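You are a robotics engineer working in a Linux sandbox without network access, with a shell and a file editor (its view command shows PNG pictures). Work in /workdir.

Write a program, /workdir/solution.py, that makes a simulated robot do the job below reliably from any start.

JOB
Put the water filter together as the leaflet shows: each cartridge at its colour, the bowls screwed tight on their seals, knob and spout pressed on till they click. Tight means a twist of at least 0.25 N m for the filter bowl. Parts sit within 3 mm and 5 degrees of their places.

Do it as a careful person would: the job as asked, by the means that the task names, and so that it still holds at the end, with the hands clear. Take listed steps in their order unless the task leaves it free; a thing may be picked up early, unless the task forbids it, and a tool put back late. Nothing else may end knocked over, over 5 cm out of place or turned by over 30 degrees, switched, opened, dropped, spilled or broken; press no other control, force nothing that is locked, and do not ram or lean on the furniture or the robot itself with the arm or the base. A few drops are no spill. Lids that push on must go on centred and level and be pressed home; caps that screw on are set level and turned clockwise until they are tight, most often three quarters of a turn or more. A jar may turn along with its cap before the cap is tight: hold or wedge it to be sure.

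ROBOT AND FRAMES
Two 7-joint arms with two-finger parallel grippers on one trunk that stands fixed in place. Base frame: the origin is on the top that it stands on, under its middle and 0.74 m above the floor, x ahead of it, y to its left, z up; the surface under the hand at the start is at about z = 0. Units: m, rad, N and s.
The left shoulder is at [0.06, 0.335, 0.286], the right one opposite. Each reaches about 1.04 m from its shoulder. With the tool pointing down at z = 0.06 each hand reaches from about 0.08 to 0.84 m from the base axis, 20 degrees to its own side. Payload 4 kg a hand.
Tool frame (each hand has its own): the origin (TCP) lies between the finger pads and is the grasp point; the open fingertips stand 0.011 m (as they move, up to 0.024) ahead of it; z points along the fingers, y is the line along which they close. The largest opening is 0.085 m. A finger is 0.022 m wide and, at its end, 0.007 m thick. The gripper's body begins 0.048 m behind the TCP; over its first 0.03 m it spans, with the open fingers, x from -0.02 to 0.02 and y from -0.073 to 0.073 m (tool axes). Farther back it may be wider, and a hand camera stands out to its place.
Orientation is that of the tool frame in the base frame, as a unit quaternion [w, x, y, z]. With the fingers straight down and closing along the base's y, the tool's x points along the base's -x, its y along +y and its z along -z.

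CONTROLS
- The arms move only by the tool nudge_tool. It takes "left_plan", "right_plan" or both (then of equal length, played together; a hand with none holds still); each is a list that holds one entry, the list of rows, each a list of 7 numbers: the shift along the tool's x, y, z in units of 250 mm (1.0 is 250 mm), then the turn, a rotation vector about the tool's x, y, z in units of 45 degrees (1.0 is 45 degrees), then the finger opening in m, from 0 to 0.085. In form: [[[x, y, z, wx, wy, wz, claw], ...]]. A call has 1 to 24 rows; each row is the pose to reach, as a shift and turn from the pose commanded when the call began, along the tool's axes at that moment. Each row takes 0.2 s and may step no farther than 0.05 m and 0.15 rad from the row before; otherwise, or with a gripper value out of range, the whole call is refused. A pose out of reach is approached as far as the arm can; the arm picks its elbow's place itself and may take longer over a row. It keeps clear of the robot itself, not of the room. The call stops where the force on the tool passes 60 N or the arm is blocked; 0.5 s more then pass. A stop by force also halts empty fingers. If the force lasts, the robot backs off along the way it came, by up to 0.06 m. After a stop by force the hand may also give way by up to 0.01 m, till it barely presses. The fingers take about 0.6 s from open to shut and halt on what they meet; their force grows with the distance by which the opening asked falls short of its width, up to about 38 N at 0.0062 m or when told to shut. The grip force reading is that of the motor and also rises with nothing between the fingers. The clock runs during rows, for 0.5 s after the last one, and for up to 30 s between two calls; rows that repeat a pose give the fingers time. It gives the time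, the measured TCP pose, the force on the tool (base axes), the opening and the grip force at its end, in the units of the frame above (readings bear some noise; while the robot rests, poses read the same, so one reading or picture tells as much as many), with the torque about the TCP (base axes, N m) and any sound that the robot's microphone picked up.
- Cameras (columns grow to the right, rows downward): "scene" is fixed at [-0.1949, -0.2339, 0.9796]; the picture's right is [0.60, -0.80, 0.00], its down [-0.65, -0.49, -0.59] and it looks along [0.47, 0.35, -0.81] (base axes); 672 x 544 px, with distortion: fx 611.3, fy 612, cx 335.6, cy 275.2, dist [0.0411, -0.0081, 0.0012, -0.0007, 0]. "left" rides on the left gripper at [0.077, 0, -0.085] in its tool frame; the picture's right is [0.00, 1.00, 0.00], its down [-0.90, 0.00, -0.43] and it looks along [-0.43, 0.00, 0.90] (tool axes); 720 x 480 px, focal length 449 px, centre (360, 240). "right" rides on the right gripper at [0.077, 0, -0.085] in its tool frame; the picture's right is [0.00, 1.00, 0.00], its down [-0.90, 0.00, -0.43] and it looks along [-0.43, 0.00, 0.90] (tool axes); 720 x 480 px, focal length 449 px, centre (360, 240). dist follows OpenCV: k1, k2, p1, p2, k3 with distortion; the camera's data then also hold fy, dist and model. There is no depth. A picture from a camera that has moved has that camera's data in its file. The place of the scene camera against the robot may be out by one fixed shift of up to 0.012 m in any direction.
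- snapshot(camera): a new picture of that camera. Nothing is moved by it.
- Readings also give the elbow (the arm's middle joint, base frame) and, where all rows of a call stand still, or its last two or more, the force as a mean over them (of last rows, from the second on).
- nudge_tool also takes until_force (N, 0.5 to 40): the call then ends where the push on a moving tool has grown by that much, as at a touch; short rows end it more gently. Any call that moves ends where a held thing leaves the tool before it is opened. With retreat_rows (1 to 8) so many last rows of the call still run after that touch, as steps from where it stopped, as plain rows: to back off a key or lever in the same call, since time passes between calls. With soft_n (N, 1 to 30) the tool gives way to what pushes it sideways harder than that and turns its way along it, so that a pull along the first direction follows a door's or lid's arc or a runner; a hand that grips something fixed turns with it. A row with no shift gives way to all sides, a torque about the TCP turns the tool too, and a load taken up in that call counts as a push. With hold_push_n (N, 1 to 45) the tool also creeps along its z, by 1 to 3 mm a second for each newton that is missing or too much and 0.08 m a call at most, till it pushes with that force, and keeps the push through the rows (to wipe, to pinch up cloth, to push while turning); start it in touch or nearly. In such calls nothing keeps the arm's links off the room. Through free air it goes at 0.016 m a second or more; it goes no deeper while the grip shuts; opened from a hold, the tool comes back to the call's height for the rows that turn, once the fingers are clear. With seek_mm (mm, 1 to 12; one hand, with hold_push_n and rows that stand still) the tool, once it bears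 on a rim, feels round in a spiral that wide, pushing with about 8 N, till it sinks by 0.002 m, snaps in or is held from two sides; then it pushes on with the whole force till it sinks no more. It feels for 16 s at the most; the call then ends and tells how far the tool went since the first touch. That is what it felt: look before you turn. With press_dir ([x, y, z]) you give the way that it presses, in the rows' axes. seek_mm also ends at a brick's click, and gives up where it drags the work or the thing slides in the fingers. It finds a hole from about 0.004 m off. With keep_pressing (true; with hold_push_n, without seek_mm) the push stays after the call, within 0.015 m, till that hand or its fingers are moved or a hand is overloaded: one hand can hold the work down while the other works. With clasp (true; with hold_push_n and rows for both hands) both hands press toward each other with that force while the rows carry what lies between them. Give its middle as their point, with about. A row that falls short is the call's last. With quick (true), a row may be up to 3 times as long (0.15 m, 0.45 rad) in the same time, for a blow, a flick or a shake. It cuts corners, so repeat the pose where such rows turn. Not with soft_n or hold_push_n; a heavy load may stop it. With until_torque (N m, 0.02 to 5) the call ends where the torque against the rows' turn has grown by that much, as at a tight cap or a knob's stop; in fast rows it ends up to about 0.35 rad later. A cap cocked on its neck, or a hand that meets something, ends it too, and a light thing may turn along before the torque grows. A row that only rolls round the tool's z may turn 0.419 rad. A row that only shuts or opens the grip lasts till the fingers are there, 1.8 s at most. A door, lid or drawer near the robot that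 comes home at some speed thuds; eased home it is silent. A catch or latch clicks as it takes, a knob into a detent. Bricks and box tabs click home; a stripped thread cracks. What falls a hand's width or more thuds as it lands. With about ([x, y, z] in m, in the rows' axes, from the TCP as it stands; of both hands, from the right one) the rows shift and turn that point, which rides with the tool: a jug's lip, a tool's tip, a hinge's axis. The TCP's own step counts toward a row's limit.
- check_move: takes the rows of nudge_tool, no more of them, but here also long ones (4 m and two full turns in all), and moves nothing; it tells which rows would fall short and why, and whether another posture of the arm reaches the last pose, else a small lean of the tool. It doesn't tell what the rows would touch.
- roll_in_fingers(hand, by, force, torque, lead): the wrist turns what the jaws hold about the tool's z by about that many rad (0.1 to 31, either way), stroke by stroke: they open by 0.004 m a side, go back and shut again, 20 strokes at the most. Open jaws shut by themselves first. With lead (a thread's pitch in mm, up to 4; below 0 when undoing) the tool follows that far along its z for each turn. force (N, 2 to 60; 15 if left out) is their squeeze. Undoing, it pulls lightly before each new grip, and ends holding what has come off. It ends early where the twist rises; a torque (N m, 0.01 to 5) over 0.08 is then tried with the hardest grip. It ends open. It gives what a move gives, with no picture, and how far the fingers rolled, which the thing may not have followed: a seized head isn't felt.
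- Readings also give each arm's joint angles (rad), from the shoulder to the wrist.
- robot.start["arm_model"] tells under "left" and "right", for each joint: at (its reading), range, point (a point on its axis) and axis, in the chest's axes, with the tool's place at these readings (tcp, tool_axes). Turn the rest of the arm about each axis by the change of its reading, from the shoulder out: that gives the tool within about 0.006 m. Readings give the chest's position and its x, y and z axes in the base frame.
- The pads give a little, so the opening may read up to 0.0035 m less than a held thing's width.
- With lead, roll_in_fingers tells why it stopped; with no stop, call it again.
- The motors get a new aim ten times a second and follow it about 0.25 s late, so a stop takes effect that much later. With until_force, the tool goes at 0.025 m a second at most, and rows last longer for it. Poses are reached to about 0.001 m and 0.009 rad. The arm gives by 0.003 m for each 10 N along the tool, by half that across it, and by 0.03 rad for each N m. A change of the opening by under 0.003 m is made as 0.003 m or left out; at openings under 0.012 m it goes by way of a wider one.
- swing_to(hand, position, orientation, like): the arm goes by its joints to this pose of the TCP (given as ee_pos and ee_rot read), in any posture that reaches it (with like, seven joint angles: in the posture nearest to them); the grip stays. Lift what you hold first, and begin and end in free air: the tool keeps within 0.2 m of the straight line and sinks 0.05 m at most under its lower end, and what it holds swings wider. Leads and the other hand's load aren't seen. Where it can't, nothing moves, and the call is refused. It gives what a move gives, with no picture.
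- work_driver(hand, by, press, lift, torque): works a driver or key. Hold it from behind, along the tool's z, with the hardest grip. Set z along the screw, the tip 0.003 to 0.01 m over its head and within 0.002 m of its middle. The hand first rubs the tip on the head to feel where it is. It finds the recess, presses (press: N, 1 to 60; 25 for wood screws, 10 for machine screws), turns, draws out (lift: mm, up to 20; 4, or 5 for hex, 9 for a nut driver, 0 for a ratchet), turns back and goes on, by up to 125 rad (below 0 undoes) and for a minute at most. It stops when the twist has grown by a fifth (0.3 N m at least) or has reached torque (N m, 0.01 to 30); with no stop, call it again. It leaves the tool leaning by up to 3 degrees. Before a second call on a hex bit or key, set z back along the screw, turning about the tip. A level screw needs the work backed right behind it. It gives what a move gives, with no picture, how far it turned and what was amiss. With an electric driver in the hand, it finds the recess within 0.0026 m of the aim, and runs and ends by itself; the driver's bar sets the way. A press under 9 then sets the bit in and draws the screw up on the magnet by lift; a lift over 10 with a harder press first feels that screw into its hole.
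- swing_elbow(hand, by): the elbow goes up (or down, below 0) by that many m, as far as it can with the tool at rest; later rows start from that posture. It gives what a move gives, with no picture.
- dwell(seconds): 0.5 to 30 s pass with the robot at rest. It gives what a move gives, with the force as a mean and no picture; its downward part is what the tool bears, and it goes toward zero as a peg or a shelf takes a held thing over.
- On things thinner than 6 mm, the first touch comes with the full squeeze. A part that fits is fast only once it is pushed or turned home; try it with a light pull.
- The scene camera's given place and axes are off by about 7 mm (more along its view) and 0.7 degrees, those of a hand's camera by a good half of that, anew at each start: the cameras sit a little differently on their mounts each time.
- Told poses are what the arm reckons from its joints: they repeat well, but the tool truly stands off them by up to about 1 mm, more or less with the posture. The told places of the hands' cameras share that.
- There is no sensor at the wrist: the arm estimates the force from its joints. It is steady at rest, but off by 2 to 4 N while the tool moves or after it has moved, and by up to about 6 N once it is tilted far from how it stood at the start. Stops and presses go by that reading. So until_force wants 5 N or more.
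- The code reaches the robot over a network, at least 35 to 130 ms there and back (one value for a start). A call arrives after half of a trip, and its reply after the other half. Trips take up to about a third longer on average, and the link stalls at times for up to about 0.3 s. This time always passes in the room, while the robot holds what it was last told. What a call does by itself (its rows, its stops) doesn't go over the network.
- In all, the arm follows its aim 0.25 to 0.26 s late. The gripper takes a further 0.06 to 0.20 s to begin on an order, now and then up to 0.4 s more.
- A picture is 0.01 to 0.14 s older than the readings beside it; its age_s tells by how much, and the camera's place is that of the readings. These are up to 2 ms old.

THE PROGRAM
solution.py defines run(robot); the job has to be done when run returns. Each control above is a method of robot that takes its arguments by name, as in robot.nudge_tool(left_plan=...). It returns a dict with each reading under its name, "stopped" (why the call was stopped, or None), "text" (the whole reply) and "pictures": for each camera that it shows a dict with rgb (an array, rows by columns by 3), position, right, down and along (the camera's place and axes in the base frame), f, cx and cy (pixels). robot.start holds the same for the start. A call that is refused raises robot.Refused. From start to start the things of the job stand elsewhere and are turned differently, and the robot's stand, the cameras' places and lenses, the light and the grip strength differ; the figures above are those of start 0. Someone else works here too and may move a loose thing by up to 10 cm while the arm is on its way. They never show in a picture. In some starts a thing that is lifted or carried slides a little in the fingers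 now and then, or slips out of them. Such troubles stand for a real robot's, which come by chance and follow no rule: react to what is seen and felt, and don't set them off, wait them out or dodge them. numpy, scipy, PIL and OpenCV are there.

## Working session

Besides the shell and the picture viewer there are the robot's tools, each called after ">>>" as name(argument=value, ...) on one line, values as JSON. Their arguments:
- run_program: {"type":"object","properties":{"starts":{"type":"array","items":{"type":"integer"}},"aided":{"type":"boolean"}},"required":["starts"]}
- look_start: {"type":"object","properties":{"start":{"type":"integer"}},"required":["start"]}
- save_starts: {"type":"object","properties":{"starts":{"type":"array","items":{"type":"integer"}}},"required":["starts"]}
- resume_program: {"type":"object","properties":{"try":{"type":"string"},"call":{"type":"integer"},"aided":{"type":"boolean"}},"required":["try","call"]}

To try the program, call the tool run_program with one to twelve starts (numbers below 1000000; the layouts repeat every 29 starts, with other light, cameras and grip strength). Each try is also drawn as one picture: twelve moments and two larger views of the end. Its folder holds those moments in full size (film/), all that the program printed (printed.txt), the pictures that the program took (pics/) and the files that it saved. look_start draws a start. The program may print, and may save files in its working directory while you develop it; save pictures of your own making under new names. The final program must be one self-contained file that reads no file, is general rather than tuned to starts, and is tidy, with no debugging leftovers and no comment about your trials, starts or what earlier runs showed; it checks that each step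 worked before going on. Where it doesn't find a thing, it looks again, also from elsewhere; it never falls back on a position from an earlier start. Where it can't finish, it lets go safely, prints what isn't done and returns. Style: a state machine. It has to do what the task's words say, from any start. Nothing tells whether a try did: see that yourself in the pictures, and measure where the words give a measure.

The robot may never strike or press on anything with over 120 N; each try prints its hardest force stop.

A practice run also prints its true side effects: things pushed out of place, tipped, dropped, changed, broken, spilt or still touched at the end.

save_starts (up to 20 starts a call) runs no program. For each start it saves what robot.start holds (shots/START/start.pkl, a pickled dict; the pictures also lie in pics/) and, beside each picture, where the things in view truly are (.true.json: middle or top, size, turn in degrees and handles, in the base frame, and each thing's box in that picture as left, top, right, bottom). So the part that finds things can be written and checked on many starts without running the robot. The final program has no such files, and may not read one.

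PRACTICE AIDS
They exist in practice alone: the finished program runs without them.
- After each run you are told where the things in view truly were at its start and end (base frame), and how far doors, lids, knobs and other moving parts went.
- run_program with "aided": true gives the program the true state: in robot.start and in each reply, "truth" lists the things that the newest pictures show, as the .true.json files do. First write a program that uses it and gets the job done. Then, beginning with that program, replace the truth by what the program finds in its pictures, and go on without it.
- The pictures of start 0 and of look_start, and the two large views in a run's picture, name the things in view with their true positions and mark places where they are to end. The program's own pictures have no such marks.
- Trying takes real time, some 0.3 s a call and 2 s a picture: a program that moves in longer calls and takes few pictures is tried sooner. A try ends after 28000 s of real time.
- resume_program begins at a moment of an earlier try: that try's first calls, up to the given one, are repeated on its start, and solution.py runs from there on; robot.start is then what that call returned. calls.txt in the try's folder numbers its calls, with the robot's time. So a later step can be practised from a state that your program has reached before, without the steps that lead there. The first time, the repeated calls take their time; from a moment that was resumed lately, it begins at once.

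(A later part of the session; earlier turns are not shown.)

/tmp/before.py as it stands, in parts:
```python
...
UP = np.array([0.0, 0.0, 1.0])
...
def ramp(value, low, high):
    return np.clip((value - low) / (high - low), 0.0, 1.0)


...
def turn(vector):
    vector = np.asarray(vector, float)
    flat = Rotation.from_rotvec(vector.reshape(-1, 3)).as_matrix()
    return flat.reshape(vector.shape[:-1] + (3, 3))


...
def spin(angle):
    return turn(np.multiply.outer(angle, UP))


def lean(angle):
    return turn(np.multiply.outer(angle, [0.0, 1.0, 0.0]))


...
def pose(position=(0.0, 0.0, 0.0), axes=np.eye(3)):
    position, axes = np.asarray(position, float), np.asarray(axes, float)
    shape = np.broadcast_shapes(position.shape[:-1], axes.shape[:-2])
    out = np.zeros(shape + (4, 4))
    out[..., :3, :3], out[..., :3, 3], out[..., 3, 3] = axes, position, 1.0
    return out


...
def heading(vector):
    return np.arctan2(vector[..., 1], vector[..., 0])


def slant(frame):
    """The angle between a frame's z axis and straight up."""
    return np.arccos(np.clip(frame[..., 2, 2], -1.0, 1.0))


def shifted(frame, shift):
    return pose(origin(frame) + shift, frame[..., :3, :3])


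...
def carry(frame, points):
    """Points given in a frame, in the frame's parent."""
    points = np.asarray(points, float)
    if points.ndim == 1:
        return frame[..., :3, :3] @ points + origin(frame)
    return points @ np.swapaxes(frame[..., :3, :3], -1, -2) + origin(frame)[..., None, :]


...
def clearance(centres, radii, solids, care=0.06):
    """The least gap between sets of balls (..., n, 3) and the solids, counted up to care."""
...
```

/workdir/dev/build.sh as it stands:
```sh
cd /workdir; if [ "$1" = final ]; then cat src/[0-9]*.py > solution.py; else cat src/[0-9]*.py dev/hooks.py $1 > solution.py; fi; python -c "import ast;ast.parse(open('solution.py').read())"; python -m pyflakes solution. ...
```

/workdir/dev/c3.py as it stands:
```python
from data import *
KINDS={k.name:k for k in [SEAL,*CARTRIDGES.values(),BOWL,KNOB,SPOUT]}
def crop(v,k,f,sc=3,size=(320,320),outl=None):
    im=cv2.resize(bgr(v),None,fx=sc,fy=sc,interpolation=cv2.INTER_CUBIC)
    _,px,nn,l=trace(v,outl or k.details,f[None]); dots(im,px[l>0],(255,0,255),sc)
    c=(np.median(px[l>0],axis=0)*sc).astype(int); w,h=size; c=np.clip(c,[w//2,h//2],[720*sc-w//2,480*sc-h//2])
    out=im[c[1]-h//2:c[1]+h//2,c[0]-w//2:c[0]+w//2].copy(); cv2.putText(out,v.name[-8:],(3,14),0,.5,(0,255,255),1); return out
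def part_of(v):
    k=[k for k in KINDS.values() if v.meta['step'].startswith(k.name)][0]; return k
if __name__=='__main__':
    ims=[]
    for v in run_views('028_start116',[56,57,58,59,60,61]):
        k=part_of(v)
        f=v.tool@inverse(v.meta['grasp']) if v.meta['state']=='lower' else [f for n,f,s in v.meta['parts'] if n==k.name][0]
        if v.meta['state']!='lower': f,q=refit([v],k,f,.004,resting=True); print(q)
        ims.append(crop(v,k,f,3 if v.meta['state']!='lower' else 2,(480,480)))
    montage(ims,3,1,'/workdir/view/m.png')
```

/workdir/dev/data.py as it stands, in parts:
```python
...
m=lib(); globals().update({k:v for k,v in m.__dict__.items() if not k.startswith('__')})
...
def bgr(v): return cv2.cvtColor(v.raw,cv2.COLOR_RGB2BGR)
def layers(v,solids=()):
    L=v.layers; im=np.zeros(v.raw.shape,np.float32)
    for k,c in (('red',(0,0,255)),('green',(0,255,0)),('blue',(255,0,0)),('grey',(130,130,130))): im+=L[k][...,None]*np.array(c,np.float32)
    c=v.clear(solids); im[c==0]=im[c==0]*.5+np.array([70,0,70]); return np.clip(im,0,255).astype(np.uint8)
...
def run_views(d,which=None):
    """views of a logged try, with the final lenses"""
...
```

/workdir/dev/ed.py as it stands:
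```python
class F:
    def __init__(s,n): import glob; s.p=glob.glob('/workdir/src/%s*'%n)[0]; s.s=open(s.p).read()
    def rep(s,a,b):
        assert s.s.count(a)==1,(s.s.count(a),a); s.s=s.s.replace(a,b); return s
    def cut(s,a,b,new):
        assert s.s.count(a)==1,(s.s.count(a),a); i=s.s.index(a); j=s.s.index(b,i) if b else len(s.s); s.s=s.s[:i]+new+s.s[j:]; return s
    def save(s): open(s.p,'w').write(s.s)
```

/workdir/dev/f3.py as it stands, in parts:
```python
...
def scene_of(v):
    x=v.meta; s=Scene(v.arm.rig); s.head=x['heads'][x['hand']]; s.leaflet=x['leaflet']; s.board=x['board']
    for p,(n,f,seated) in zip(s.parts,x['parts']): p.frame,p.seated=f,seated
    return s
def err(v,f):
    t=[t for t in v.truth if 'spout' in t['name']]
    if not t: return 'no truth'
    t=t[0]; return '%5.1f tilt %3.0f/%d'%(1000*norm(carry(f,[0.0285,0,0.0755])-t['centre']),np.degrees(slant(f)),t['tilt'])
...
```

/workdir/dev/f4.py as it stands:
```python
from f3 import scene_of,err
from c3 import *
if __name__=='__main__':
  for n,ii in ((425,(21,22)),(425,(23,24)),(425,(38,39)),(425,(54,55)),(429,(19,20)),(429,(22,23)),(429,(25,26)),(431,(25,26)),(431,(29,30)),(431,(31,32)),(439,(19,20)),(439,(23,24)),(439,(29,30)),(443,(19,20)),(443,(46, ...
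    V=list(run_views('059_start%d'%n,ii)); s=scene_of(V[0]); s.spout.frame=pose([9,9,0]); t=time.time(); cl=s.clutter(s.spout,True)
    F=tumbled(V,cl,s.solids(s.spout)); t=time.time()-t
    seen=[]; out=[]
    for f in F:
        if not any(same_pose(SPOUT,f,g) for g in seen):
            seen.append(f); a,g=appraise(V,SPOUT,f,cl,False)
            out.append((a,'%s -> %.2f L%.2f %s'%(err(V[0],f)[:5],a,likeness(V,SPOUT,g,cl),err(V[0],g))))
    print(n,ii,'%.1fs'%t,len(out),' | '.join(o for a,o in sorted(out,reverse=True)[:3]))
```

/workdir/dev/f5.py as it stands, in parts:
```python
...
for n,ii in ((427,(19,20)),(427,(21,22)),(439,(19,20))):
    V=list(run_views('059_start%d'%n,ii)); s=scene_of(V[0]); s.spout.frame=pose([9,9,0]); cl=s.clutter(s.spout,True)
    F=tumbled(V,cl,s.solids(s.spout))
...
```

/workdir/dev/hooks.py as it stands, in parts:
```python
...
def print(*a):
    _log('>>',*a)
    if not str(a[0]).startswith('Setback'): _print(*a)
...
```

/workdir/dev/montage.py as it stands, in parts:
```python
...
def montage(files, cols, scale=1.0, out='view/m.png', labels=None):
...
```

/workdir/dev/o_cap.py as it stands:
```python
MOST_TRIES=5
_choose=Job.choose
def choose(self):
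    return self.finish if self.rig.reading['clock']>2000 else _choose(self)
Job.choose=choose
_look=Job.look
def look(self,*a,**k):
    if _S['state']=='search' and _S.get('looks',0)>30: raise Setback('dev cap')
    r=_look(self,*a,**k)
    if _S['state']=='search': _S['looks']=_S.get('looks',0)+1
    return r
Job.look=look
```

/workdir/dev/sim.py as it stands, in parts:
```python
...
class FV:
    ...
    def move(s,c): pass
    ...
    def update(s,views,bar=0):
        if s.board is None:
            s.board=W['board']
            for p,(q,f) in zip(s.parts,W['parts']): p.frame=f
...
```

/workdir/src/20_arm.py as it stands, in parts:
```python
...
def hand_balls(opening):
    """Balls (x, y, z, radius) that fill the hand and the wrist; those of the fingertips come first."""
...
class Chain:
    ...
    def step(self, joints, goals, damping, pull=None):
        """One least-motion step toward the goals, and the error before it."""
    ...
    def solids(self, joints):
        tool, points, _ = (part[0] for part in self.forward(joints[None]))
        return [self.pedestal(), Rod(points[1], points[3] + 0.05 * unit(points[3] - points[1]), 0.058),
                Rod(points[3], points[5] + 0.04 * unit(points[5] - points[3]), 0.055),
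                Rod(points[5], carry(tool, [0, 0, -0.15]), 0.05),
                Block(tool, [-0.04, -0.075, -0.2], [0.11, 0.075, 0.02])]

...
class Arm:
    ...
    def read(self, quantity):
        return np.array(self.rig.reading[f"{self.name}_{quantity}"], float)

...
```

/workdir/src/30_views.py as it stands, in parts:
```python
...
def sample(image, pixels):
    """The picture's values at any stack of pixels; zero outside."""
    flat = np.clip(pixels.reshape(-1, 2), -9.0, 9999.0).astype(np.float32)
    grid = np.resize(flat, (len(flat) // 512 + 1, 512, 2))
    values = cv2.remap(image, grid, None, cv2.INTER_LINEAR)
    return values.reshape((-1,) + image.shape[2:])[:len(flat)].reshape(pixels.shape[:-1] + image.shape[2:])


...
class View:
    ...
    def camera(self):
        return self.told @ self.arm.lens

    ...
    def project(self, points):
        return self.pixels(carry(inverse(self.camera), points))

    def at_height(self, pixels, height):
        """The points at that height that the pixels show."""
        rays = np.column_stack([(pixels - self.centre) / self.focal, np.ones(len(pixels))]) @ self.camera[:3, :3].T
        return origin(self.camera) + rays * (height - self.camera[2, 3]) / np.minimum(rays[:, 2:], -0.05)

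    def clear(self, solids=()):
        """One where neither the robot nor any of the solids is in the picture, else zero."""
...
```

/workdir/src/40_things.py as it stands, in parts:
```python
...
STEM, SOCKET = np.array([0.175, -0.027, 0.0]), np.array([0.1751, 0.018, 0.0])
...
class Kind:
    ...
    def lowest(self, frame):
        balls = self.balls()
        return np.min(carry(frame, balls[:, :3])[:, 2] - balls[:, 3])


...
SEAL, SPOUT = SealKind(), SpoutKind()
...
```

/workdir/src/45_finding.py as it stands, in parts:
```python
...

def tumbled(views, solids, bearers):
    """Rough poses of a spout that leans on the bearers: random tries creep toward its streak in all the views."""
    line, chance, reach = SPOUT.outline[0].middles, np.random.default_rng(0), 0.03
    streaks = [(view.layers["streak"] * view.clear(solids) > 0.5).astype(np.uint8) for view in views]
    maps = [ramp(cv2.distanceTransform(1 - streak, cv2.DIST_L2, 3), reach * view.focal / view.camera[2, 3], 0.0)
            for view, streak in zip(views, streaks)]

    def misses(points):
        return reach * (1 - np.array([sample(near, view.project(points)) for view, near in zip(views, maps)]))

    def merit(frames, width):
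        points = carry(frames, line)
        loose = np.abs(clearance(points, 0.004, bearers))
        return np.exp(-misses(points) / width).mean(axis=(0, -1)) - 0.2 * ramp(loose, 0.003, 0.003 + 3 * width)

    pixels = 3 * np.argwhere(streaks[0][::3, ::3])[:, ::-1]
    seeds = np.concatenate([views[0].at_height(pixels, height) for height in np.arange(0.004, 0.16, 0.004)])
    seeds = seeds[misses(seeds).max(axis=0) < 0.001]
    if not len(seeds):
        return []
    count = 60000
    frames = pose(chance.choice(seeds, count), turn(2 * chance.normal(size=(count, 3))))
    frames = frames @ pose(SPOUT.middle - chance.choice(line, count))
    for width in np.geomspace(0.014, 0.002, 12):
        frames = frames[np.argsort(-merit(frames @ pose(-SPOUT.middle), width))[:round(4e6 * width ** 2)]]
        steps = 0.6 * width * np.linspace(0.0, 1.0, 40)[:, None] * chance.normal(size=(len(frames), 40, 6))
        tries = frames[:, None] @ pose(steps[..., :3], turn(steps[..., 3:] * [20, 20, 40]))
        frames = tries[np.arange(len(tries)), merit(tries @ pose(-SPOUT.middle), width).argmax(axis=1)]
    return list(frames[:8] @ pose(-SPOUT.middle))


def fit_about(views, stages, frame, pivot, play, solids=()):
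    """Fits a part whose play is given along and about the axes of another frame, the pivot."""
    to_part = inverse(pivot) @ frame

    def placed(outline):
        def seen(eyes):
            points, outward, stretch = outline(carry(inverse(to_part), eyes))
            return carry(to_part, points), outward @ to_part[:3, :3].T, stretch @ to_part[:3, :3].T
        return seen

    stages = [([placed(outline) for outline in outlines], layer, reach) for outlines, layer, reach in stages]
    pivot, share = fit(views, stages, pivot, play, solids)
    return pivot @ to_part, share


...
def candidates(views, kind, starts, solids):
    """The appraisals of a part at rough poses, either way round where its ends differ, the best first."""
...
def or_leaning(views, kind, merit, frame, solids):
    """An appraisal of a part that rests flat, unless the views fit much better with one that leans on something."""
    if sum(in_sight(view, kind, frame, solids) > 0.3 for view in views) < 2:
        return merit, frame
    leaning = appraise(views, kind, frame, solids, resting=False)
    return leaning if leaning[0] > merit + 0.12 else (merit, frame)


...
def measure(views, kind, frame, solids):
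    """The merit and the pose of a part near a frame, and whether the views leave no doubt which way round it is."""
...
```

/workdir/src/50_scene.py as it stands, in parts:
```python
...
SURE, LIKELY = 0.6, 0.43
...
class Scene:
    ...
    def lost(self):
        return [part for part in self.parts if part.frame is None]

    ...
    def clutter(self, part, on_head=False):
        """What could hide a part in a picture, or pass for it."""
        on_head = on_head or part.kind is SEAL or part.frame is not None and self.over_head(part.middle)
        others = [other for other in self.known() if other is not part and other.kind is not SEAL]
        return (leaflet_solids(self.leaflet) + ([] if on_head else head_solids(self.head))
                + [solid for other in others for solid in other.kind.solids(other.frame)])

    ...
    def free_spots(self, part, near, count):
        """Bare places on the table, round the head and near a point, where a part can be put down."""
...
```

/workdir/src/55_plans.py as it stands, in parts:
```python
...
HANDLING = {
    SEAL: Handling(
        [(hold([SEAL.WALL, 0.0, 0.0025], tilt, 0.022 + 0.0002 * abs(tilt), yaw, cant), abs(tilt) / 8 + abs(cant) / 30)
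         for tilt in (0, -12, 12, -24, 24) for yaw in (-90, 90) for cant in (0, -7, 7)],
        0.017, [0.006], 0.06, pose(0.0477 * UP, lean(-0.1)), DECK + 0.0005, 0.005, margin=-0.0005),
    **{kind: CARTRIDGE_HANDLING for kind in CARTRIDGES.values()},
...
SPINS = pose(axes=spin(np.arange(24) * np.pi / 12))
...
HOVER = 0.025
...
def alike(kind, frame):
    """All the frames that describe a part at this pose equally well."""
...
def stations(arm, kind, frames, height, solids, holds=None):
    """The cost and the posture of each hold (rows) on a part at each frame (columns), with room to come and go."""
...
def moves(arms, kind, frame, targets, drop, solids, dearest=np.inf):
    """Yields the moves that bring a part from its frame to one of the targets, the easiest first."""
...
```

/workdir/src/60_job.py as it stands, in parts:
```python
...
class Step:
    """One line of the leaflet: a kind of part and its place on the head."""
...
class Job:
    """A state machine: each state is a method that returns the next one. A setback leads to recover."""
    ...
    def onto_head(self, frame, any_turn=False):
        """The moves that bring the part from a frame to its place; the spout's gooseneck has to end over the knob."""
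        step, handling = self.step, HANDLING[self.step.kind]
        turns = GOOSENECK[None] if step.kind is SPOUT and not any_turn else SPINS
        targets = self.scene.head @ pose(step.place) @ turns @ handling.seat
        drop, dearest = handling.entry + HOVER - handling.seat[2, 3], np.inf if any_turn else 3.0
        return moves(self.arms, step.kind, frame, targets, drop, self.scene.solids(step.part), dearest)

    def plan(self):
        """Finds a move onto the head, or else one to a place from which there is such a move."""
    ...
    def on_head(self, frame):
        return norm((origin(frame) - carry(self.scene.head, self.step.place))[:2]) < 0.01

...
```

View /workdir/view/m.png

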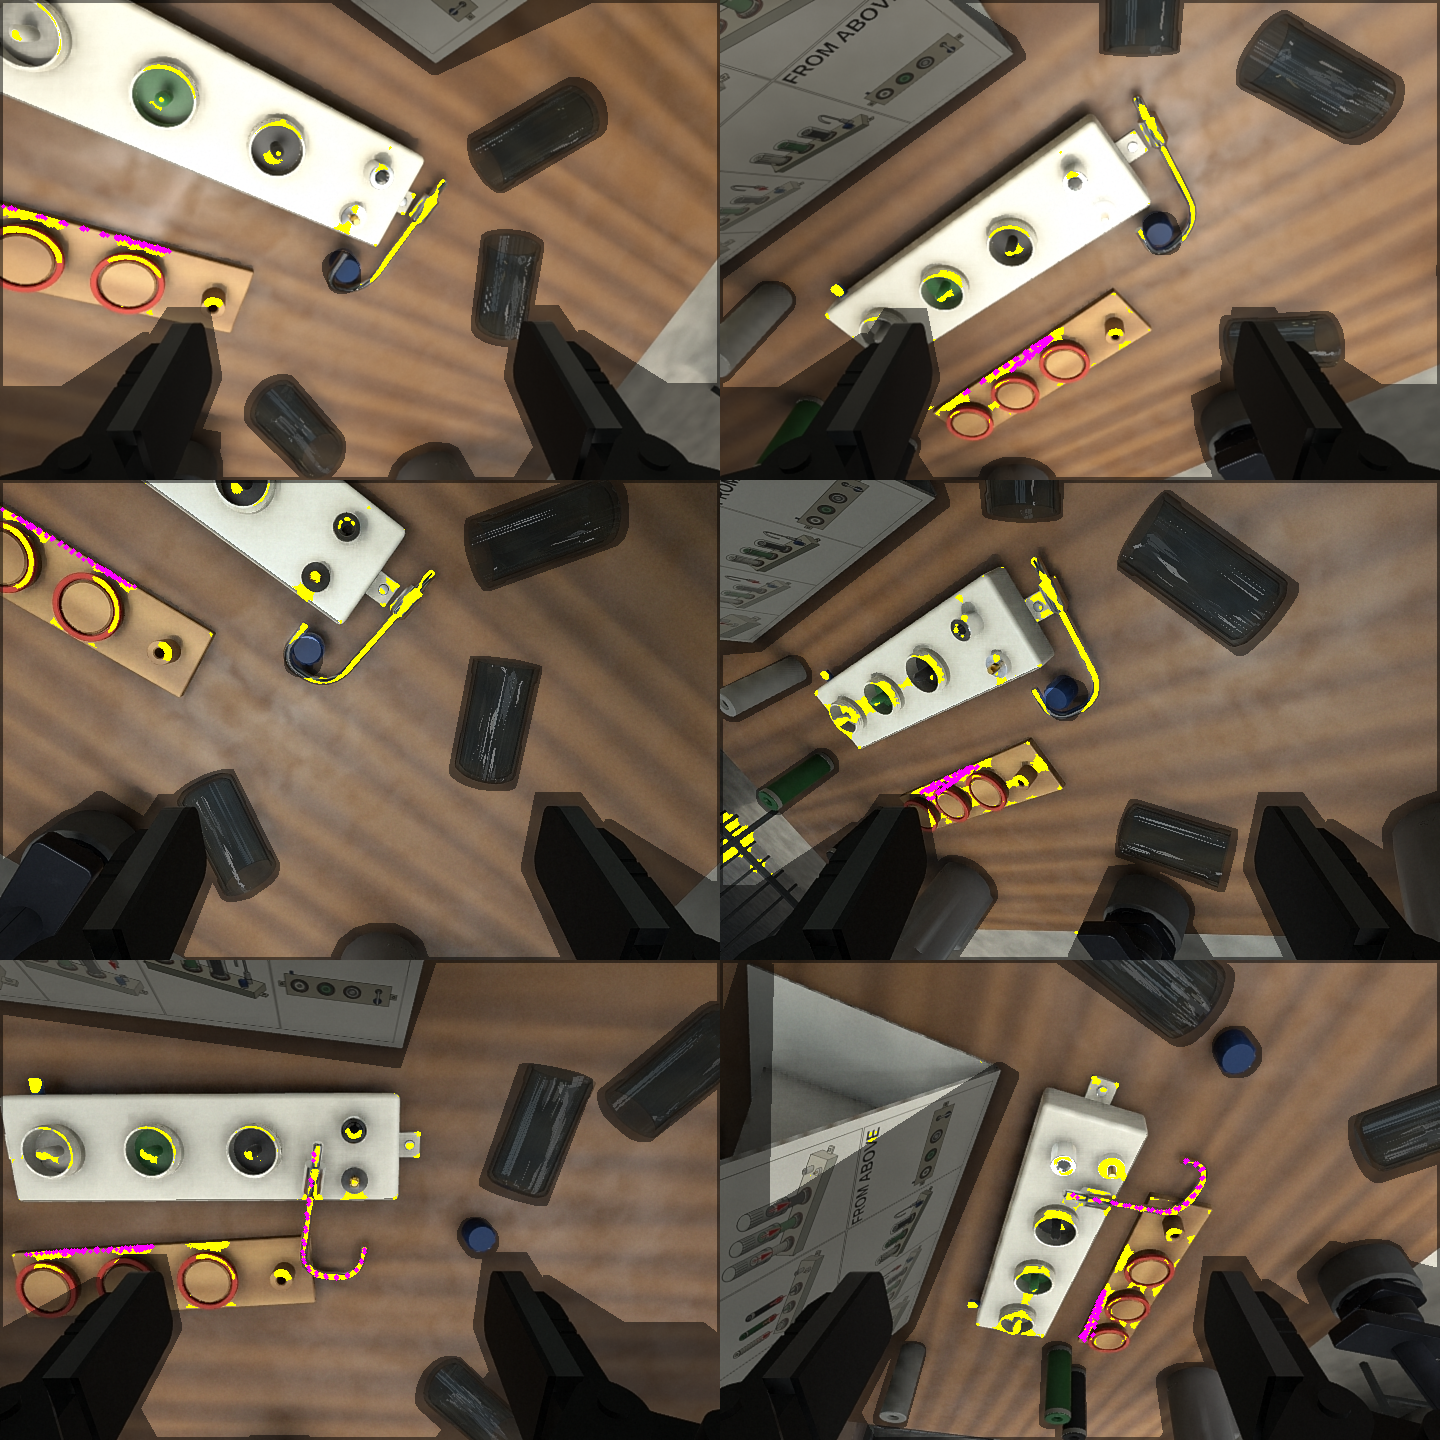

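```bash
cd /workdir/dev; cat > e6.py <<'E'
from ed import F
f=F('45')
s=open('/workdir/src/45_finding.py').read()
a=s.index('def tumbled('); b=s.index('def fit_about(views')
s=s[:a]+'''def tumbled(views, solids, bearers):
    """Rough poses of a spout that leans on the bearers: random tries creep toward its streak in all the views."""
    line, chance, reach = SPOUT.outline[0].middles - SPOUT.middle, np.random.default_rng(0), 0.03
    streaks = [(view.layers["streak"] * view.clear(solids) > 0.5).astype(np.uint8) for view in views]
    maps = [ramp(cv2.distanceTransform(1 - streak, cv2.DIST_L2, 3), reach * view.focal / view.camera[2, 3], 0.0)
            for view, streak in zip(views, streaks)]

    def misses(points):
        return reach * (1 - np.array([sample(near, view.project(points)) for view, near in zip(views, maps)]))

    def merit(frames, width):
        points = carry(frames, line)
        unborne = ramp(np.abs(clearance(points, 0.004, bearers)), 0.003, 0.003 + 3 * width)
        return np.exp(-misses(points) / width).mean(axis=(0, -1)) - 0.2 * unborne - ramp(slant(frames), 2.0, 2.5)

    pixels = 3 * np.argwhere(streaks[0][::3, ::3])[:, ::-1]
    seeds = np.concatenate([views[0].at_height(pixels, height) for height in np.arange(0.004, 0.16, 0.004)])
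    seeds = seeds[misses(seeds).max(axis=0) < 0.001]
    if not len(seeds):
        return []
    frames = pose(chance.choice(seeds, 60000), turn(2 * chance.normal(size=(60000, 3))))
    frames = frames @ pose(-chance.choice(line, len(frames)))
    for width in np.geomspace(0.014, 0.002, 12):
        frames = frames[np.argsort(-merit(frames, width))]
        unlike = np.unique(carry(frames, line[[0, -1]]) // 0.04, axis=0, return_index=True)[1]
        frames = frames[np.sort(unlike)[:round(3e6 * width ** 2)]]
        steps = 0.6 * width * np.linspace(0.0, 1.0, 40)[:, None] * chance.normal(size=(len(frames), 40, 6))
        tries = frames[:, None] @ pose(steps[..., :3], turn(steps[..., 3:] * [20, 20, 40]))
        frames = tries[np.arange(len(tries)), merit(tries, width).argmax(axis=1)]
    return list(frames @ pose(-SPOUT.middle))


'''+s[b:]
open('/workdir/src/45_finding.py','w').write(s)
E
python e6.py; python f4.py
```

```text
425 (21, 22) 4.0s 12   3.0 -> 0.75 L0.56   2.6 tilt  94/95 |   8.0 -> 0.74 L0.48   5.0 tilt  91/95 |  28.0 -> 0.61 L0.44  26.8 tilt  97/95
425 (23, 24) 4.0s 12  45.1 -> 0.65 L0.32  44.4 tilt  85/95 |  53.7 -> 0.59 L0.44  57.2 tilt 100/95 |   6.0 -> 0.58 L0.52   1.8 tilt 102/95
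425 (38, 39) 3.8s 12  10.8 -> 0.67 L0.43  10.7 tilt  91/95 |   6.5 -> 0.64 L0.47   6.3 tilt  97/95 |  58.1 -> 0.58 L0.35  59.5 tilt 104/95
425 (54, 55) 3.9s 12   2.4 -> 0.74 L0.68   2.5 tilt  95/95 |  11.2 -> 0.65 L0.37  10.3 tilt  80/95 |  14.1 -> 0.57 L0.50   7.8 tilt 108/95
429 (19, 20) 3.8s 11   2.9 -> 0.65 L0.69   2.3 tilt  74/76 |  57.8 -> 0.58 L0.32  62.8 tilt  96/76 |  44.8 -> 0.57 L0.37  55.9 tilt 105/76
429 (22, 23) 4.3s 12   6.8 -> 0.63 L0.49   2.1 tilt  76/76 |  56.0 -> 0.62 L0.36  60.1 tilt  84/76 |  63.8 -> 0.62 L0.36  62.3 tilt  95/76
429 (25, 26) 4.5s 10   2.1 -> 0.61 L0.55   3.3 tilt  78/76 |   9.1 -> 0.59 L0.51   5.9 tilt  74/76 |  46.3 -> 0.57 L0.33  44.5 tilt  85/76
431 (25, 26) 3.8s 11  32.6 -> 0.64 L0.15  21.1 tilt 110/107 |  17.0 -> 0.59 L0.20  13.6 tilt 112/107 |  44.4 -> 0.54 L0.26  46.6 tilt 104/107
431 (29, 30) 3.2s 11  17.8 -> 0.69 L0.30   9.8 tilt 100/107 |   3.3 -> 0.64 L0.50   5.6 tilt 107/107 |  14.3 -> 0.62 L0.42  10.7 tilt 112/107
431 (31, 32) 3.6s 12  19.6 -> 0.65 L0.29  18.9 tilt 112/107 |  25.6 -> 0.62 L0.30  21.2 tilt 109/107 |   2.4 -> 0.58 L0.38   4.5 tilt 106/107
439 (19, 20) 4.0s 12 171.3 -> 0.67 L0.32 166.3 tilt 112/106 | 244.1 -> 0.66 L0.28 242.8 tilt 114/106 | 173.0 -> 0.65 L0.32 167.4 tilt 113/106
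439 (23, 24) 3.3s 11   4.4 -> 0.63 L0.47  12.7 tilt 100/106 |   3.6 -> 0.59 L0.43  11.2 tilt 105/106 |  52.7 -> 0.59 L0.28  50.0 tilt  83/106
439 (29, 30) 3.1s 12   2.8 -> 0.67 L0.63   4.1 tilt 106/106 |  17.4 -> 0.61 L0.39  15.7 tilt 104/106 |  40.0 -> 0.56 L0.27  42.7 tilt  96/106
443 (19, 20) 3.6s 11   4.3 -> 0.75 L0.53   3.0 tilt  31/31 |  60.7 -> 0.67 L0.30  58.2 tilt  33/31 |  50.0 -> 0.55 L0.24  44.9 tilt  34/31
443 (46, 47) 2.9s 12   9.8 -> 0.95 L0.17   1.2 tilt  31/31 |  35.9 -> 0.83 L0.18  35.7 tilt  32/31 |  23.7 -> 0.73 L0.15  21.6 tilt  31/31
427 (19, 20) 3.9s 12 262.0 -> 0.55 L0.25 261.9 tilt  78/94 |  21.5 -> 0.50 L0.24  21.1 tilt  96/94 |  35.3 -> 0.49 L0.39  32.8 tilt  81/94
427 (21, 22) 3.2s 12 223.8 -> 0.62 L0.18 222.5 tilt  71/94 | 217.9 -> 0.61 L0.20 219.6 tilt  72/94 | 253.2 -> 0.56 L0.27 245.4 tilt  95/94
427 (23, 24) 3.2s 11   3.3 -> 0.74 L0.66   1.5 tilt  96/94 |  20.9 -> 0.55 L0.52  10.1 tilt 107/94 |  41.6 -> 0.49 L0.41  35.2 tilt 103/94
421 (21, 22) 2.9s 12   3.3 -> 0.68 L0.49   1.0 tilt  93/93 |  36.1 -> 0.52 L0.33  40.1 tilt  90/93 |  37.9 -> 0.50 L0.32  37.1 tilt 102/93
441 (20, 21) 2.9s 11  15.7 -> 0.67 L0.66  13.4 tilt 105/93 |  60.7 -> 0.64 L0.53  55.8 tilt  73/93 |  66.5 -> 0.58 L0.39  61.9 tilt  58/93
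441 (22, 23) 3.0s 11  21.9 -> 0.51 L0.40  14.4 tilt 106/93 |   4.7 -> 0.50 L0.35   7.0 tilt  91/93 |  29.5 -> 0.46 L0.38  32.3 tilt  93/93
423 (25, 26) 3.2s 11   3.6 -> 0.70 L0.60   1.9 tilt  95/93 |  10.6 -> 0.65 L0.54   5.7 tilt  99/93 |  48.6 -> 0.53 L0.41  48.3 tilt  78/93
433 (21, 22) 2.6s 12   4.6 -> 0.61 L0.48   1.9 tilt  95/93 |  16.7 -> 0.55 L0.37   9.8 tilt 102/93 |  26.4 -> 0.49 L0.44  25.2 tilt 116/93
```

```bash
cd /workdir/dev; cat > f2.py <<'E'
from c3 import *
ims=[]
for n,ii in ((425,(21,22)),(429,(19,20)),(431,(25,26)),(439,(19,20)),(443,(19,20)),(427,(19,20))):
    for v in run_views('059_start%d'%n,ii):
        c=np.array([t for t in v.truth if 'spout' in t['name']][0]['centre']); p=np.clip(v.project(c),[180,180],[540,300]).astype(int)
        im=bgr(v)//2; s=v.layers['streak']*v.clear()
        im[s>.5]=(0,0,255); im[(s>.5)&(v.layers['grey']>.3)]=(0,255,255)
        im=im[p[1]-180:p[1]+180,p[0]-180:p[0]+180].copy(); cv2.putText(im,v.name[-6:],(3,18),0,.6,(0,255,255),2); ims.append(im)
montage(ims,4,1,'/workdir/view/m.png')
E
python f2.py
```

```text
(no output)
```

View /workdir/view/m.png

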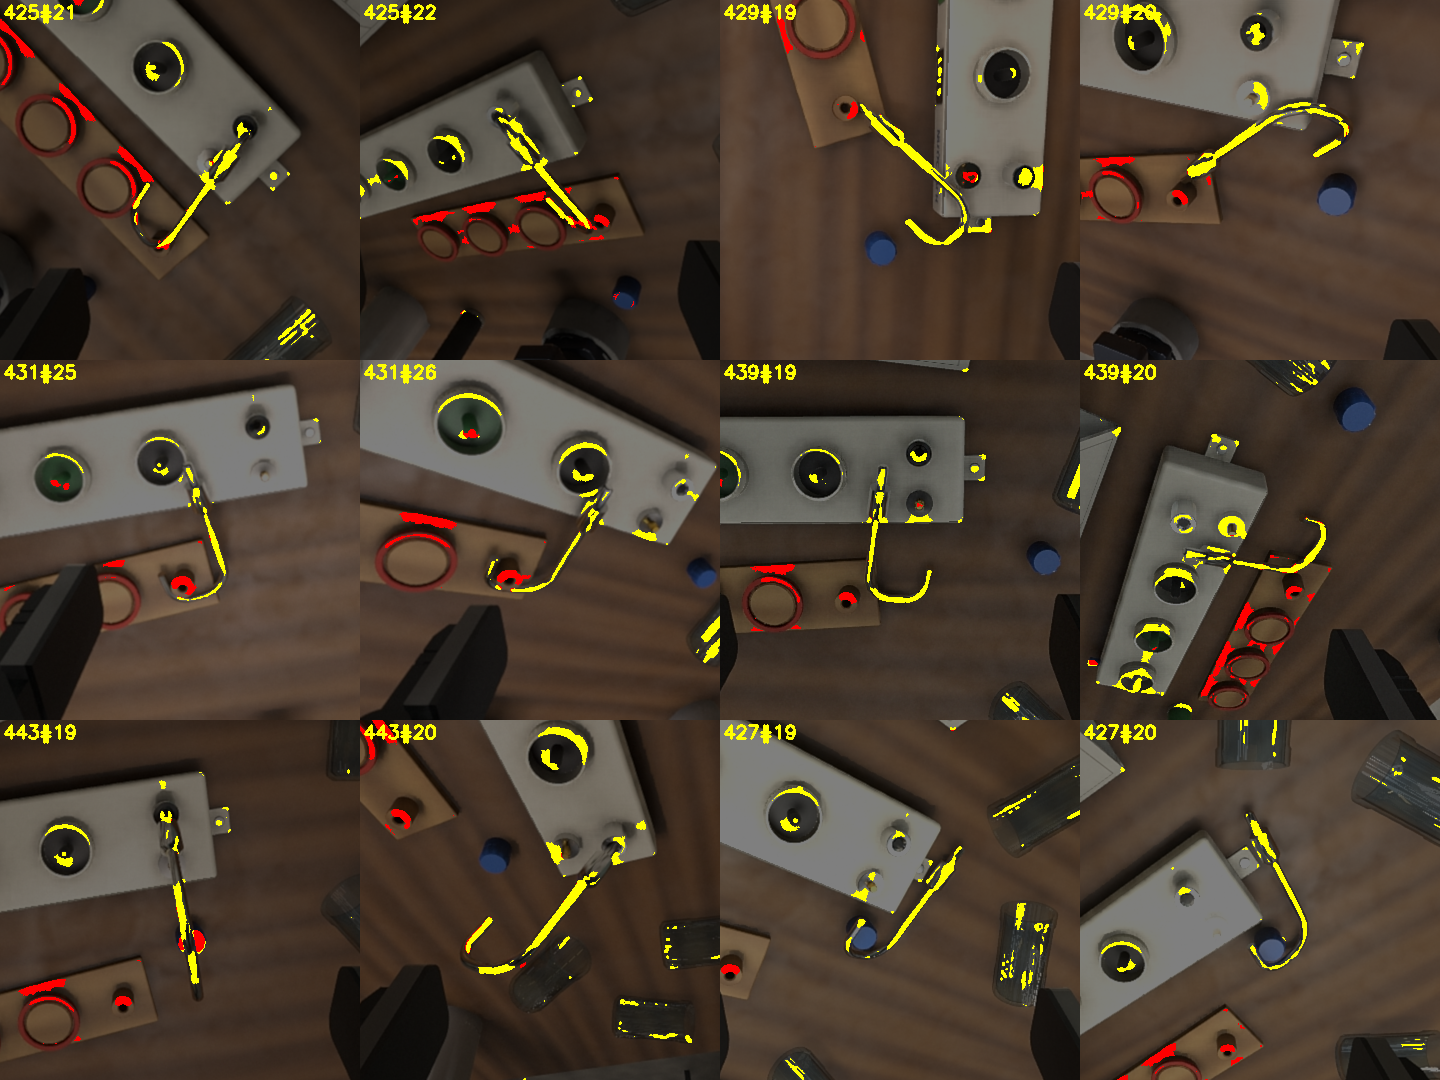

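```bash
cd /workdir/dev; cat > e6.py <<'E'
from ed import F
F('30').rep('''layers["streak"] = ramp(glint, 0.15, 0.5)''','''layers["streak"] = ramp(glint, 0.15, 0.5) * ramp(layers["grey"], 0.0, 0.4)''').save()
F('45').rep('''        frames = frames[np.argsort(-merit(frames, width))]
        unlike = np.unique(carry(frames, line[[0, -1]]) // 0.04, axis=0, return_index=True)[1]
        frames = frames[np.sort(unlike)[:round(3e6 * width ** 2)]]
''','''        frames = frames[np.argsort(-merit(frames, width))[:round(3e6 * width ** 2)]]
''').save()
E
python e6.py; python f4.py
```

```text
425 (21, 22) 3.1s 2   2.7 -> 0.75 L0.63   3.5 tilt  96/95 |   5.3 -> 0.73 L0.59   2.8 tilt  94/95
425 (23, 24) 3.6s 6   4.1 -> 0.76 L0.49   3.2 tilt  93/95 |   3.0 -> 0.67 L0.58   0.2 tilt 100/95 |  44.4 -> 0.62 L0.31  41.2 tilt  64/95
425 (38, 39) 3.7s 5   5.6 -> 0.69 L0.56   3.4 tilt  94/95 |   3.4 -> 0.65 L0.47   6.2 tilt  97/95 |   2.5 -> 0.64 L0.47   6.3 tilt  97/95
425 (54, 55) 3.8s 1   3.0 -> 0.74 L0.68   2.4 tilt  95/95
429 (19, 20) 3.0s 1   1.4 -> 0.66 L0.55   2.7 tilt  73/76
429 (22, 23) 3.0s 1   2.5 -> 0.64 L0.50   1.9 tilt  76/76
429 (25, 26) 2.3s 1   2.7 -> 0.60 L0.56   3.1 tilt  78/76
431 (25, 26) 3.1s 2   1.6 -> 0.72 L0.40   4.4 tilt 106/107 |   5.5 -> 0.49 L0.25   8.8 tilt 107/107
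431 (29, 30) 3.3s 2   2.6 -> 0.64 L0.47   8.1 tilt 107/107 |   5.1 -> 0.63 L0.48   3.3 tilt 107/107
431 (31, 32) 3.4s 1   3.8 -> 0.63 L0.46   4.1 tilt 107/107
439 (19, 20) 3.3s 3   4.4 -> 0.62 L0.51   5.1 tilt 103/106 |   2.7 -> 0.60 L0.43   4.5 tilt 105/106 |  10.0 -> 0.56 L0.39   2.0 tilt 109/106
439 (23, 24) 3.0s 1   5.3 -> 0.59 L0.42  11.4 tilt 104/106
439 (29, 30) 3.0s 1   4.3 -> 0.63 L0.62   5.6 tilt 107/106
443 (19, 20) 2.4s 3   9.6 -> 0.77 L0.53   3.2 tilt  31/31 |   4.5 -> 0.76 L0.53   3.2 tilt  31/31 |  58.3 -> 0.53 L0.37  55.3 tilt  33/31
443 (46, 47) 3.5s 9   3.9 -> 0.96 L0.18   1.2 tilt  31/31 |   8.9 -> 0.95 L0.18   1.2 tilt  31/31 |   9.7 -> 0.81 L0.24   4.1 tilt  30/31
427 (19, 20) 2.9s 3  21.1 -> 0.53 L0.55  23.2 tilt  84/94 |  23.1 -> 0.50 L0.54  27.3 tilt  87/94 |  23.0 -> 0.45 L0.26  21.2 tilt  87/94
427 (21, 22) 2.9s 4   2.8 -> 0.75 L0.66   1.7 tilt  96/94 |  30.5 -> 0.58 L0.46  29.6 tilt  94/94 |  34.1 -> 0.49 L0.50  34.4 tilt  83/94
427 (23, 24) 3.2s 2   9.3 -> 0.74 L0.70   1.0 tilt  96/94 |   4.4 -> 0.73 L0.70   1.1 tilt  96/94
421 (21, 22) 2.8s 1   3.8 -> 0.69 L0.53   1.1 tilt  93/93
441 (20, 21) 3.0s 4  12.6 -> 0.77 L0.79   5.2 tilt  95/93 |   4.0 -> 0.76 L0.74   2.9 tilt  88/93 |   2.1 -> 0.73 L0.68   1.9 tilt  97/93
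441 (22, 23) 2.7s 2   5.1 -> 0.51 L0.35   6.8 tilt  97/93 |   3.5 -> 0.49 L0.21   2.5 tilt  97/93
423 (25, 26) 2.8s 3   3.2 -> 0.73 L0.63   2.9 tilt  94/93 |   4.6 -> 0.73 L0.64   2.5 tilt  95/93 |  11.2 -> 0.65 L0.53   8.2 tilt 101/93
433 (21, 22) 2.3s 2   4.5 -> 0.60 L0.37   8.3 tilt  95/93 |   2.3 -> 0.45 L0.11   6.2 tilt  90/93
```

```bash
cd /workdir/dev; cat > e6.py <<'E'
from ed import F
F('45').rep('''def or_leaning(views, kind, merit, frame, solids):
    """An appraisal of a part that rests flat, unless the views fit much better with one that leans on something."""
''','''def or_leaning(views, kind, merit, frame, solids):
    """An appraisal of a part that rests flat, unless the views fit much better with one that leans on something."""
''').rep('''    return leaning if leaning[0] > merit + 0.12 else (merit, frame)
''','''    askew = kind is SPOUT and slant(frame) > 0.3 and carry(frame, kind.middle)[2] > 0.01
    return leaning if leaning[0] > merit + 0.12 * (not askew) else (merit, frame)
''').save()
F('50').rep('''        return [or_leaning(views, kind, merit, frame, clutter) if 0.3 < merit < SURE else (merit, frame)
                for merit, frame in found]
''','''        if kind is SPOUT and len(views) > 1 and not any(merit > SURE for merit, _ in found):
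            found += candidates(views, kind, tumbled(views, clutter, self.solids(self.spout)), clutter)
        return [or_leaning(views, kind, merit, frame, clutter) if 0.3 < merit < SURE else (merit, frame)
                for merit, frame in found]
''').save()
F('40').rep('''        self.rough, self.core, self.middle, self.gap = [streak], line[::6], line[8], 0.002
''','''        self.line, self.rough, self.core, self.middle, self.gap = line, [streak], line[::6], line[8], 0.002
''').rep('''        return np.min(carry(frame, balls[:, :3])[:, 2] - balls[:, 3])
''','''        return np.min(carry(frame, balls[:, :3])[:, 2] - balls[:, 3])

    def set_on(self, frame, spot):
        """The frame, tilted as it is, at which the part touches the table over a spot."""
        return shifted(frame, spot - carry(frame, self.middle) * [1, 1, 0] - self.lowest(frame) * UP)
''').save()
F('55').rep('''class Handling:
''','''def tube_holds():
    """Holds across the spout's tube, all along it and from every side at which the hand is clear of the rest."""
    holds, balls = [], hand_balls(0.028)
    for i, side, back in itertools.product(range(3, 40, 6), np.arange(12) * np.pi / 6, (0.012, 0.02)):
        section = pose(SPOUT.line[i], lean(heading((SPOUT.line[i + 1] - SPOUT.line[i - 1])[[2, 0]])) @ spin(side))
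        holds += [(section @ hold(np.zeros(3), tilt, back), SHIFTING + 60 * back + i / 40) for tilt in (-90, 90)]
    return [(tool, cost) for tool, cost in holds
            if clearance(carry(tool, balls[:, :3]), balls[:, 3], SPOUT.solids(pose())) > 0.004]


class Handling:
''').rep('''def hold(point, tilt''','''# A hold that costs STANDING or more only serves to stand the spout in its socket, and from SHIFTING on to shift it.
STANDING, SHIFTING = 3.0, 4.0


def hold(point, tilt''').rep('''(0.085, 90, 0.02, 3.5))],
''','''(0.085, 90, 0.02, 3.5))]
        + tube_holds(),
''').save()
F('60').rep('''        drop, dearest = handling.entry + HOVER - handling.seat[2, 3], np.inf if any_turn else 3.0
''','''        drop, dearest = handling.entry + HOVER - handling.seat[2, 3], SHIFTING if any_turn else STANDING
''').rep('''        """Finds a move onto the head, or else one to a place from which there is such a move."""
''','''        """Finds a move onto the head, or one to a place from which there is such a move, or else to any bare place."""
''').rep('''            for spot in self.scene.free_spots(part, part.middle, 6):
                for frame in shifted(kind.stagings, spot):
                    ways = moves(self.arms, kind, part.frame, alike(kind, frame), 0.05, solids)
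                    ways = list(itertools.islice(ways, 2))
                    if ways and next(self.onto_head(frame), None):
                        yield from ways
''','''            spots = self.scene.free_spots(part, part.middle, 6)
            for spot in spots:
                for frame in shifted(kind.stagings, spot):
                    ways = moves(self.arms, kind, part.frame, alike(kind, frame), 0.05, solids)
                    ways = list(itertools.islice(ways, 2))
                    if ways and next(self.onto_head(frame, any_turn=kind is SPOUT), None):
                        yield from ways
            for spot in spots:
                frames = np.array([kind.set_on(frame, spot + 0.004 * UP) for frame in SPINS[::2] @ part.frame])
                yield from itertools.islice(moves(self.arms, kind, part.frame, frames, 0.05, solids), 3)
''').rep('''            foot = carry(frame, kind.middle) * [1, 1, 0] + kind.lowest(frame) * UP
            goal = shifted(frame, spot - foot) @ self.move.grasp
''','''            goal = kind.set_on(frame, spot) @ self.move.grasp
''').save()
E
python e6.py; cat > f6.py <<'E'
from f3 import scene_of,err
from c3 import *
print(len(HANDLING[SPOUT].holds))
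for n,ii in ((425,(21,22)),(425,(23,24)),(429,(19,20)),(429,(22,23)),(431,(25,26)),(431,(29,30)),(439,(19,20)),(439,(23,24)),(443,(19,20)),(427,(19,20)),(427,(21,22)),(421,(21,22)),(441,(20,21)),(423,(25,26)),(433,(23,24)),(435,(19,20))):
    V=list(run_views('059_start%d'%n,ii)); s=scene_of(V[0]); s.spout.frame=None; t=time.time()
    s.update(V); print(n,ii,'%.1fs'%(time.time()-t),[(round(m,2)) for m,k,p in s.hints],[p.kind.name for p in s.lost()],end=' ')
    if s.spout.frame is None: print(); continue
    print(err(V[0],s.spout.frame),end=' ')
    q,f,_=measure(V,SPOUT,s.spout.frame,s.clutter(s.spout)); s.spout.frame=f; print('-> %.2f'%q,err(V[0],f),end=' ')
    j=Job.__new__(Job); j.rig=s.rig; j.arms=list(s.rig.arms.values()); j.scene=s; j.step=Step('spout',SPOUT,SOCKET); j.step.part=s.spout; t=time.time()
    try:
        j.plan(); m=j.move; g=m.source@m.grasp
        print('plan %.1fs'%(time.time()-t),m.arm.name,'hold',(1000*carry(m.grasp,[0,0,.016])).round(),'tool tilt %.0f'%np.degrees(np.pi-slant(g)),'head' if j.on_head(m.target) else 'STAGE tilt %.0f z %.0f'%(np.degrees(slant(m.target)),1000*carry(m.target,SPOUT.middle)[2]))
    except Setback as e: print(e,'%.1fs'%(time.time()-t))
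E
python f6.py
```

```text
294
425 (21, 22) 6.2s [] []   2.6 tilt  97/95 -> 0.74   2.5 tilt  97/95 plan 0.3s right hold [ 0. -4. 85.] tool tilt 35 head
425 (23, 24) 5.0s [] []   3.1 tilt  96/95 -> 0.77   3.8 tilt  93/95 plan 0.3s right hold [ 0. -4. 85.] tool tilt 39 head
429 (19, 20) 4.5s [] []   2.3 tilt  75/76 -> 0.68   2.2 tilt  75/76 plan 0.3s left hold [-0. -6. 41.] tool tilt 42 head
429 (22, 23) 5.3s [] []   1.2 tilt  77/76 -> 0.72   1.6 tilt  77/76 plan 0.3s left hold [-0. -6. 41.] tool tilt 41 head
431 (25, 26) 5.4s [] []   4.8 tilt 104/107 -> 0.73   4.6 tilt 109/107 plan 0.4s right hold [ 0. -4. 85.] tool tilt 19 head
431 (29, 30) 4.8s [] []   6.6 tilt 101/107 -> 0.71   5.7 tilt 101/107 plan 0.3s right hold [ 0. -4. 85.] tool tilt 11 head
439 (19, 20) 5.8s [] []   3.7 tilt 106/106 -> 0.67   4.6 tilt 106/106 plan 0.3s left hold [ 0.  4. 85.] tool tilt 23 head
439 (23, 24) 5.3s [] []   4.5 tilt 102/106 -> 0.66  12.6 tilt 100/106 plan 0.3s left hold [ 0.  4. 85.] tool tilt 17 head
443 (19, 20) 5.2s [] []   4.4 tilt  32/31 -> 0.76   3.2 tilt  31/31 plan 0.3s right hold [  8.   0. 112.] tool tilt 31 head
427 (19, 20) 5.0s [np.float64(0.58), np.float64(0.5), np.float64(0.45), np.float64(0.44)] ['spout'] 
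427 (21, 22) 3.0s [] []  12.5 tilt  93/94 -> 0.65  12.5 tilt  93/94 no hand can bring the spout to its place 0.1s
421 (21, 22) 1.7s [] []   1.4 tilt  93/93 -> 0.66   1.4 tilt  93/93 plan 0.5s left hold [-0. -4. 67.] tool tilt 3 STAGE tilt 93 z 5
441 (20, 21) 1.7s [] []   1.8 tilt  93/93 -> 0.68   2.4 tilt  93/93 no hand can bring the spout to its place 0.1s
423 (25, 26) 2.0s [] []   2.8 tilt  93/93 -> 0.70   2.8 tilt  93/93 no hand can bring the spout to its place 0.1s
433 (23, 24) 1.2s [] []   1.7 tilt  93/93 -> 0.65   1.7 tilt  93/93 plan 0.3s left hold [ 0.  4. 67.] tool tilt 3 STAGE tilt 93 z 5
435 (19, 20) 1.7s [] []   1.2 tilt  93/93 -> 0.62   1.2 tilt  93/93 plan 0.3s left hold [-0. -6. 41.] tool tilt 43 head
```

```bash
cd /workdir/dev; cat > f7.py <<'E'
from f3 import scene_of,err
from c3 import *
for n,ii in ((427,(23,24)),(441,(20,21)),(423,(25,26))):
    V=list(run_views('059_start%d'%n,ii)); s=scene_of(V[0]); s.spout.frame=None
    s.update(V); q,f,_=measure(V,SPOUT,s.spout.frame,s.clutter(s.spout)); s.spout.frame=f
    print(n,err(V[0],f),'spots',len(s.free_spots(s.spout,s.spout.middle,6)))
    for a in s.rig.arms.values():
        c,_=stations(a,SPOUT,f[None],0.05,s.solids(s.spout)); print(a.name,a.parked,[((1000*carry(HANDLING[SPOUT].holds[i],[0,0,.02])).round().tolist(),round(c[i,0],1)) for i in np.flatnonzero(np.isfinite(c[:,0]))])
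    for p in s.parts:
        if p is not s.spout: p.frame=shifted(p.frame,[0,0,-1])
    j=Job.__new__(Job); j.rig=s.rig; j.arms=list(s.rig.arms.values()); j.scene=s; j.step=Step('spout',SPOUT,SOCKET); j.step.part=s.spout; t=time.time()
    try:
        j.plan(); m=j.move; g=m.source@m.grasp
        print('bare: plan %.1fs'%(time.time()-t),m.arm.name,'hold',(1000*carry(m.grasp,[0,0,.016])).round(),'tool tilt %.0f'%np.degrees(np.pi-slant(g)),'head' if j.on_head(m.target) else 'STAGE tilt %.0f z %.0f'%(np.degrees(slant(m.target)),1000*carry(m.target,SPOUT.middle)[2]))
    except Setback as e: print(e,'%.1fs'%(time.time()-t))
E
python f7.py
```

```text
427  12.5 tilt  93/94 spots 0
left False [([0.0, 0.0, 97.0], np.float64(2.8)), ([0.0, 0.0, 97.0], np.float64(2.8))]
right False [([0.0, 0.0, 97.0], np.float64(2.9)), ([0.0, 0.0, 97.0], np.float64(2.9))]
bare: plan 0.6s left hold [-0. -4. 97.] tool tilt 3 STAGE tilt 93 z 6
441   2.4 tilt  93/93 spots 1
left False []
right False []
no hand can bring the spout to its place 0.6s
423   2.8 tilt  93/93 spots 0
left False [([0.0, 0.0, 97.0], np.float64(3.0)), ([0.0, 0.0, 97.0], np.float64(2.7))]
right False [([0.0, 0.0, 97.0], np.float64(4.0)), ([0.0, 0.0, 97.0], np.float64(4.0))]
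bare: plan 0.6s left hold [-0. -4. 97.] tool tilt 3 STAGE tilt 93 z 6
```

```bash
cd /workdir/dev; sed -i 's/np.pi \/ 6, (0.012, 0.02)):/np.pi \/ 6, (0.013, 0.0215)):/' ../src/55_plans.py; python - <<'E'
from c3 import *
print((1000*carry(SPOUT.rests[0],SPOUT.line[3:40:6])[:,2]).round(1))
E
python f7.py
```

```text
[7.2 5.7 4.5 3.6 3.3 3.5 4.5]
427  12.5 tilt  93/94 spots 0
left False [([-0.0, -1.0, 67.0], np.float64(2.9)), ([-0.0, -1.0, 67.0], np.float64(2.9)), ([-0.0, -1.0, 97.0], np.float64(2.6)), ([-0.0, -1.0, 97.0], np.float64(2.6)), ([0.0, -1.0, 121.0], np.float64(2.9)), ([0.0, -1.0, 121.0], np.float64(2.9))]
right False [([-0.0, -1.0, 67.0], np.float64(2.9)), ([-0.0, -1.0, 67.0], np.float64(2.9)), ([-0.0, -1.0, 97.0], np.float64(2.7)), ([-0.0, -1.0, 97.0], np.float64(2.7)), ([0.0, -1.0, 121.0], np.float64(3.3)), ([0.0, -1.0, 121.0], np.float64(3.3))]
bare: plan 0.7s left hold [-0. -5. 67.] tool tilt 3 STAGE tilt 93 z 6
441   2.4 tilt  93/93 spots 1
left False [([60.0, -1.0, 121.0], np.float64(2.7))]
right False [([60.0, -1.0, 121.0], np.float64(3.9)), ([60.0, -1.0, 121.0], np.float64(3.9))]
bare: plan 0.6s left hold [ 61.  -5. 121.] tool tilt 3 STAGE tilt 93 z 7
423   2.8 tilt  93/93 spots 0
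left False [([-0.0, -1.0, 97.0], np.float64(2.7)), ([-0.0, -1.0, 97.0], np.float64(2.5)), ([0.0, -1.0, 121.0], np.float64(2.7)), ([0.0, -1.0, 121.0], np.float64(2.7)), ([60.0, -1.0, 121.0], np.float64(2.7)), ([60.0, -1.0, 121.0], np.float64(3.4))]
right False [([-0.0, -1.0, 97.0], np.float64(3.7)), ([-0.0, -1.0, 97.0], np.float64(3.7)), ([0.0, -1.0, 121.0], np.float64(4.2)), ([0.0, -1.0, 121.0], np.float64(4.2))]
bare: plan 0.6s left hold [-0. -5. 97.] tool tilt 3 STAGE tilt 93 z 6
```

```bash
cd /workdir; cat > dev/o_d2.py <<'E'
import os as _os,re as _re
_n=int((_re.findall(r'start(\d+)',_os.getcwd()) or [0])[0])
_w=['lift',0.25,0.5,'lift',0.8,'over'][_n%6]
_DROPSEL=lambda r:[('spout',_w)]
MOST_TRIES=7
def choose(self):
    return self.finish if self.rig.reading['clock']>2600 else _choose(self)
Job.choose=choose
E
sh dev/build.sh "dev/o_cap.py dev/o_d2.py dev/o_drop.py"; df -h /workdir | tail -1
```

```text
/dev/vda        252G  4.9G   77G   7% /
```

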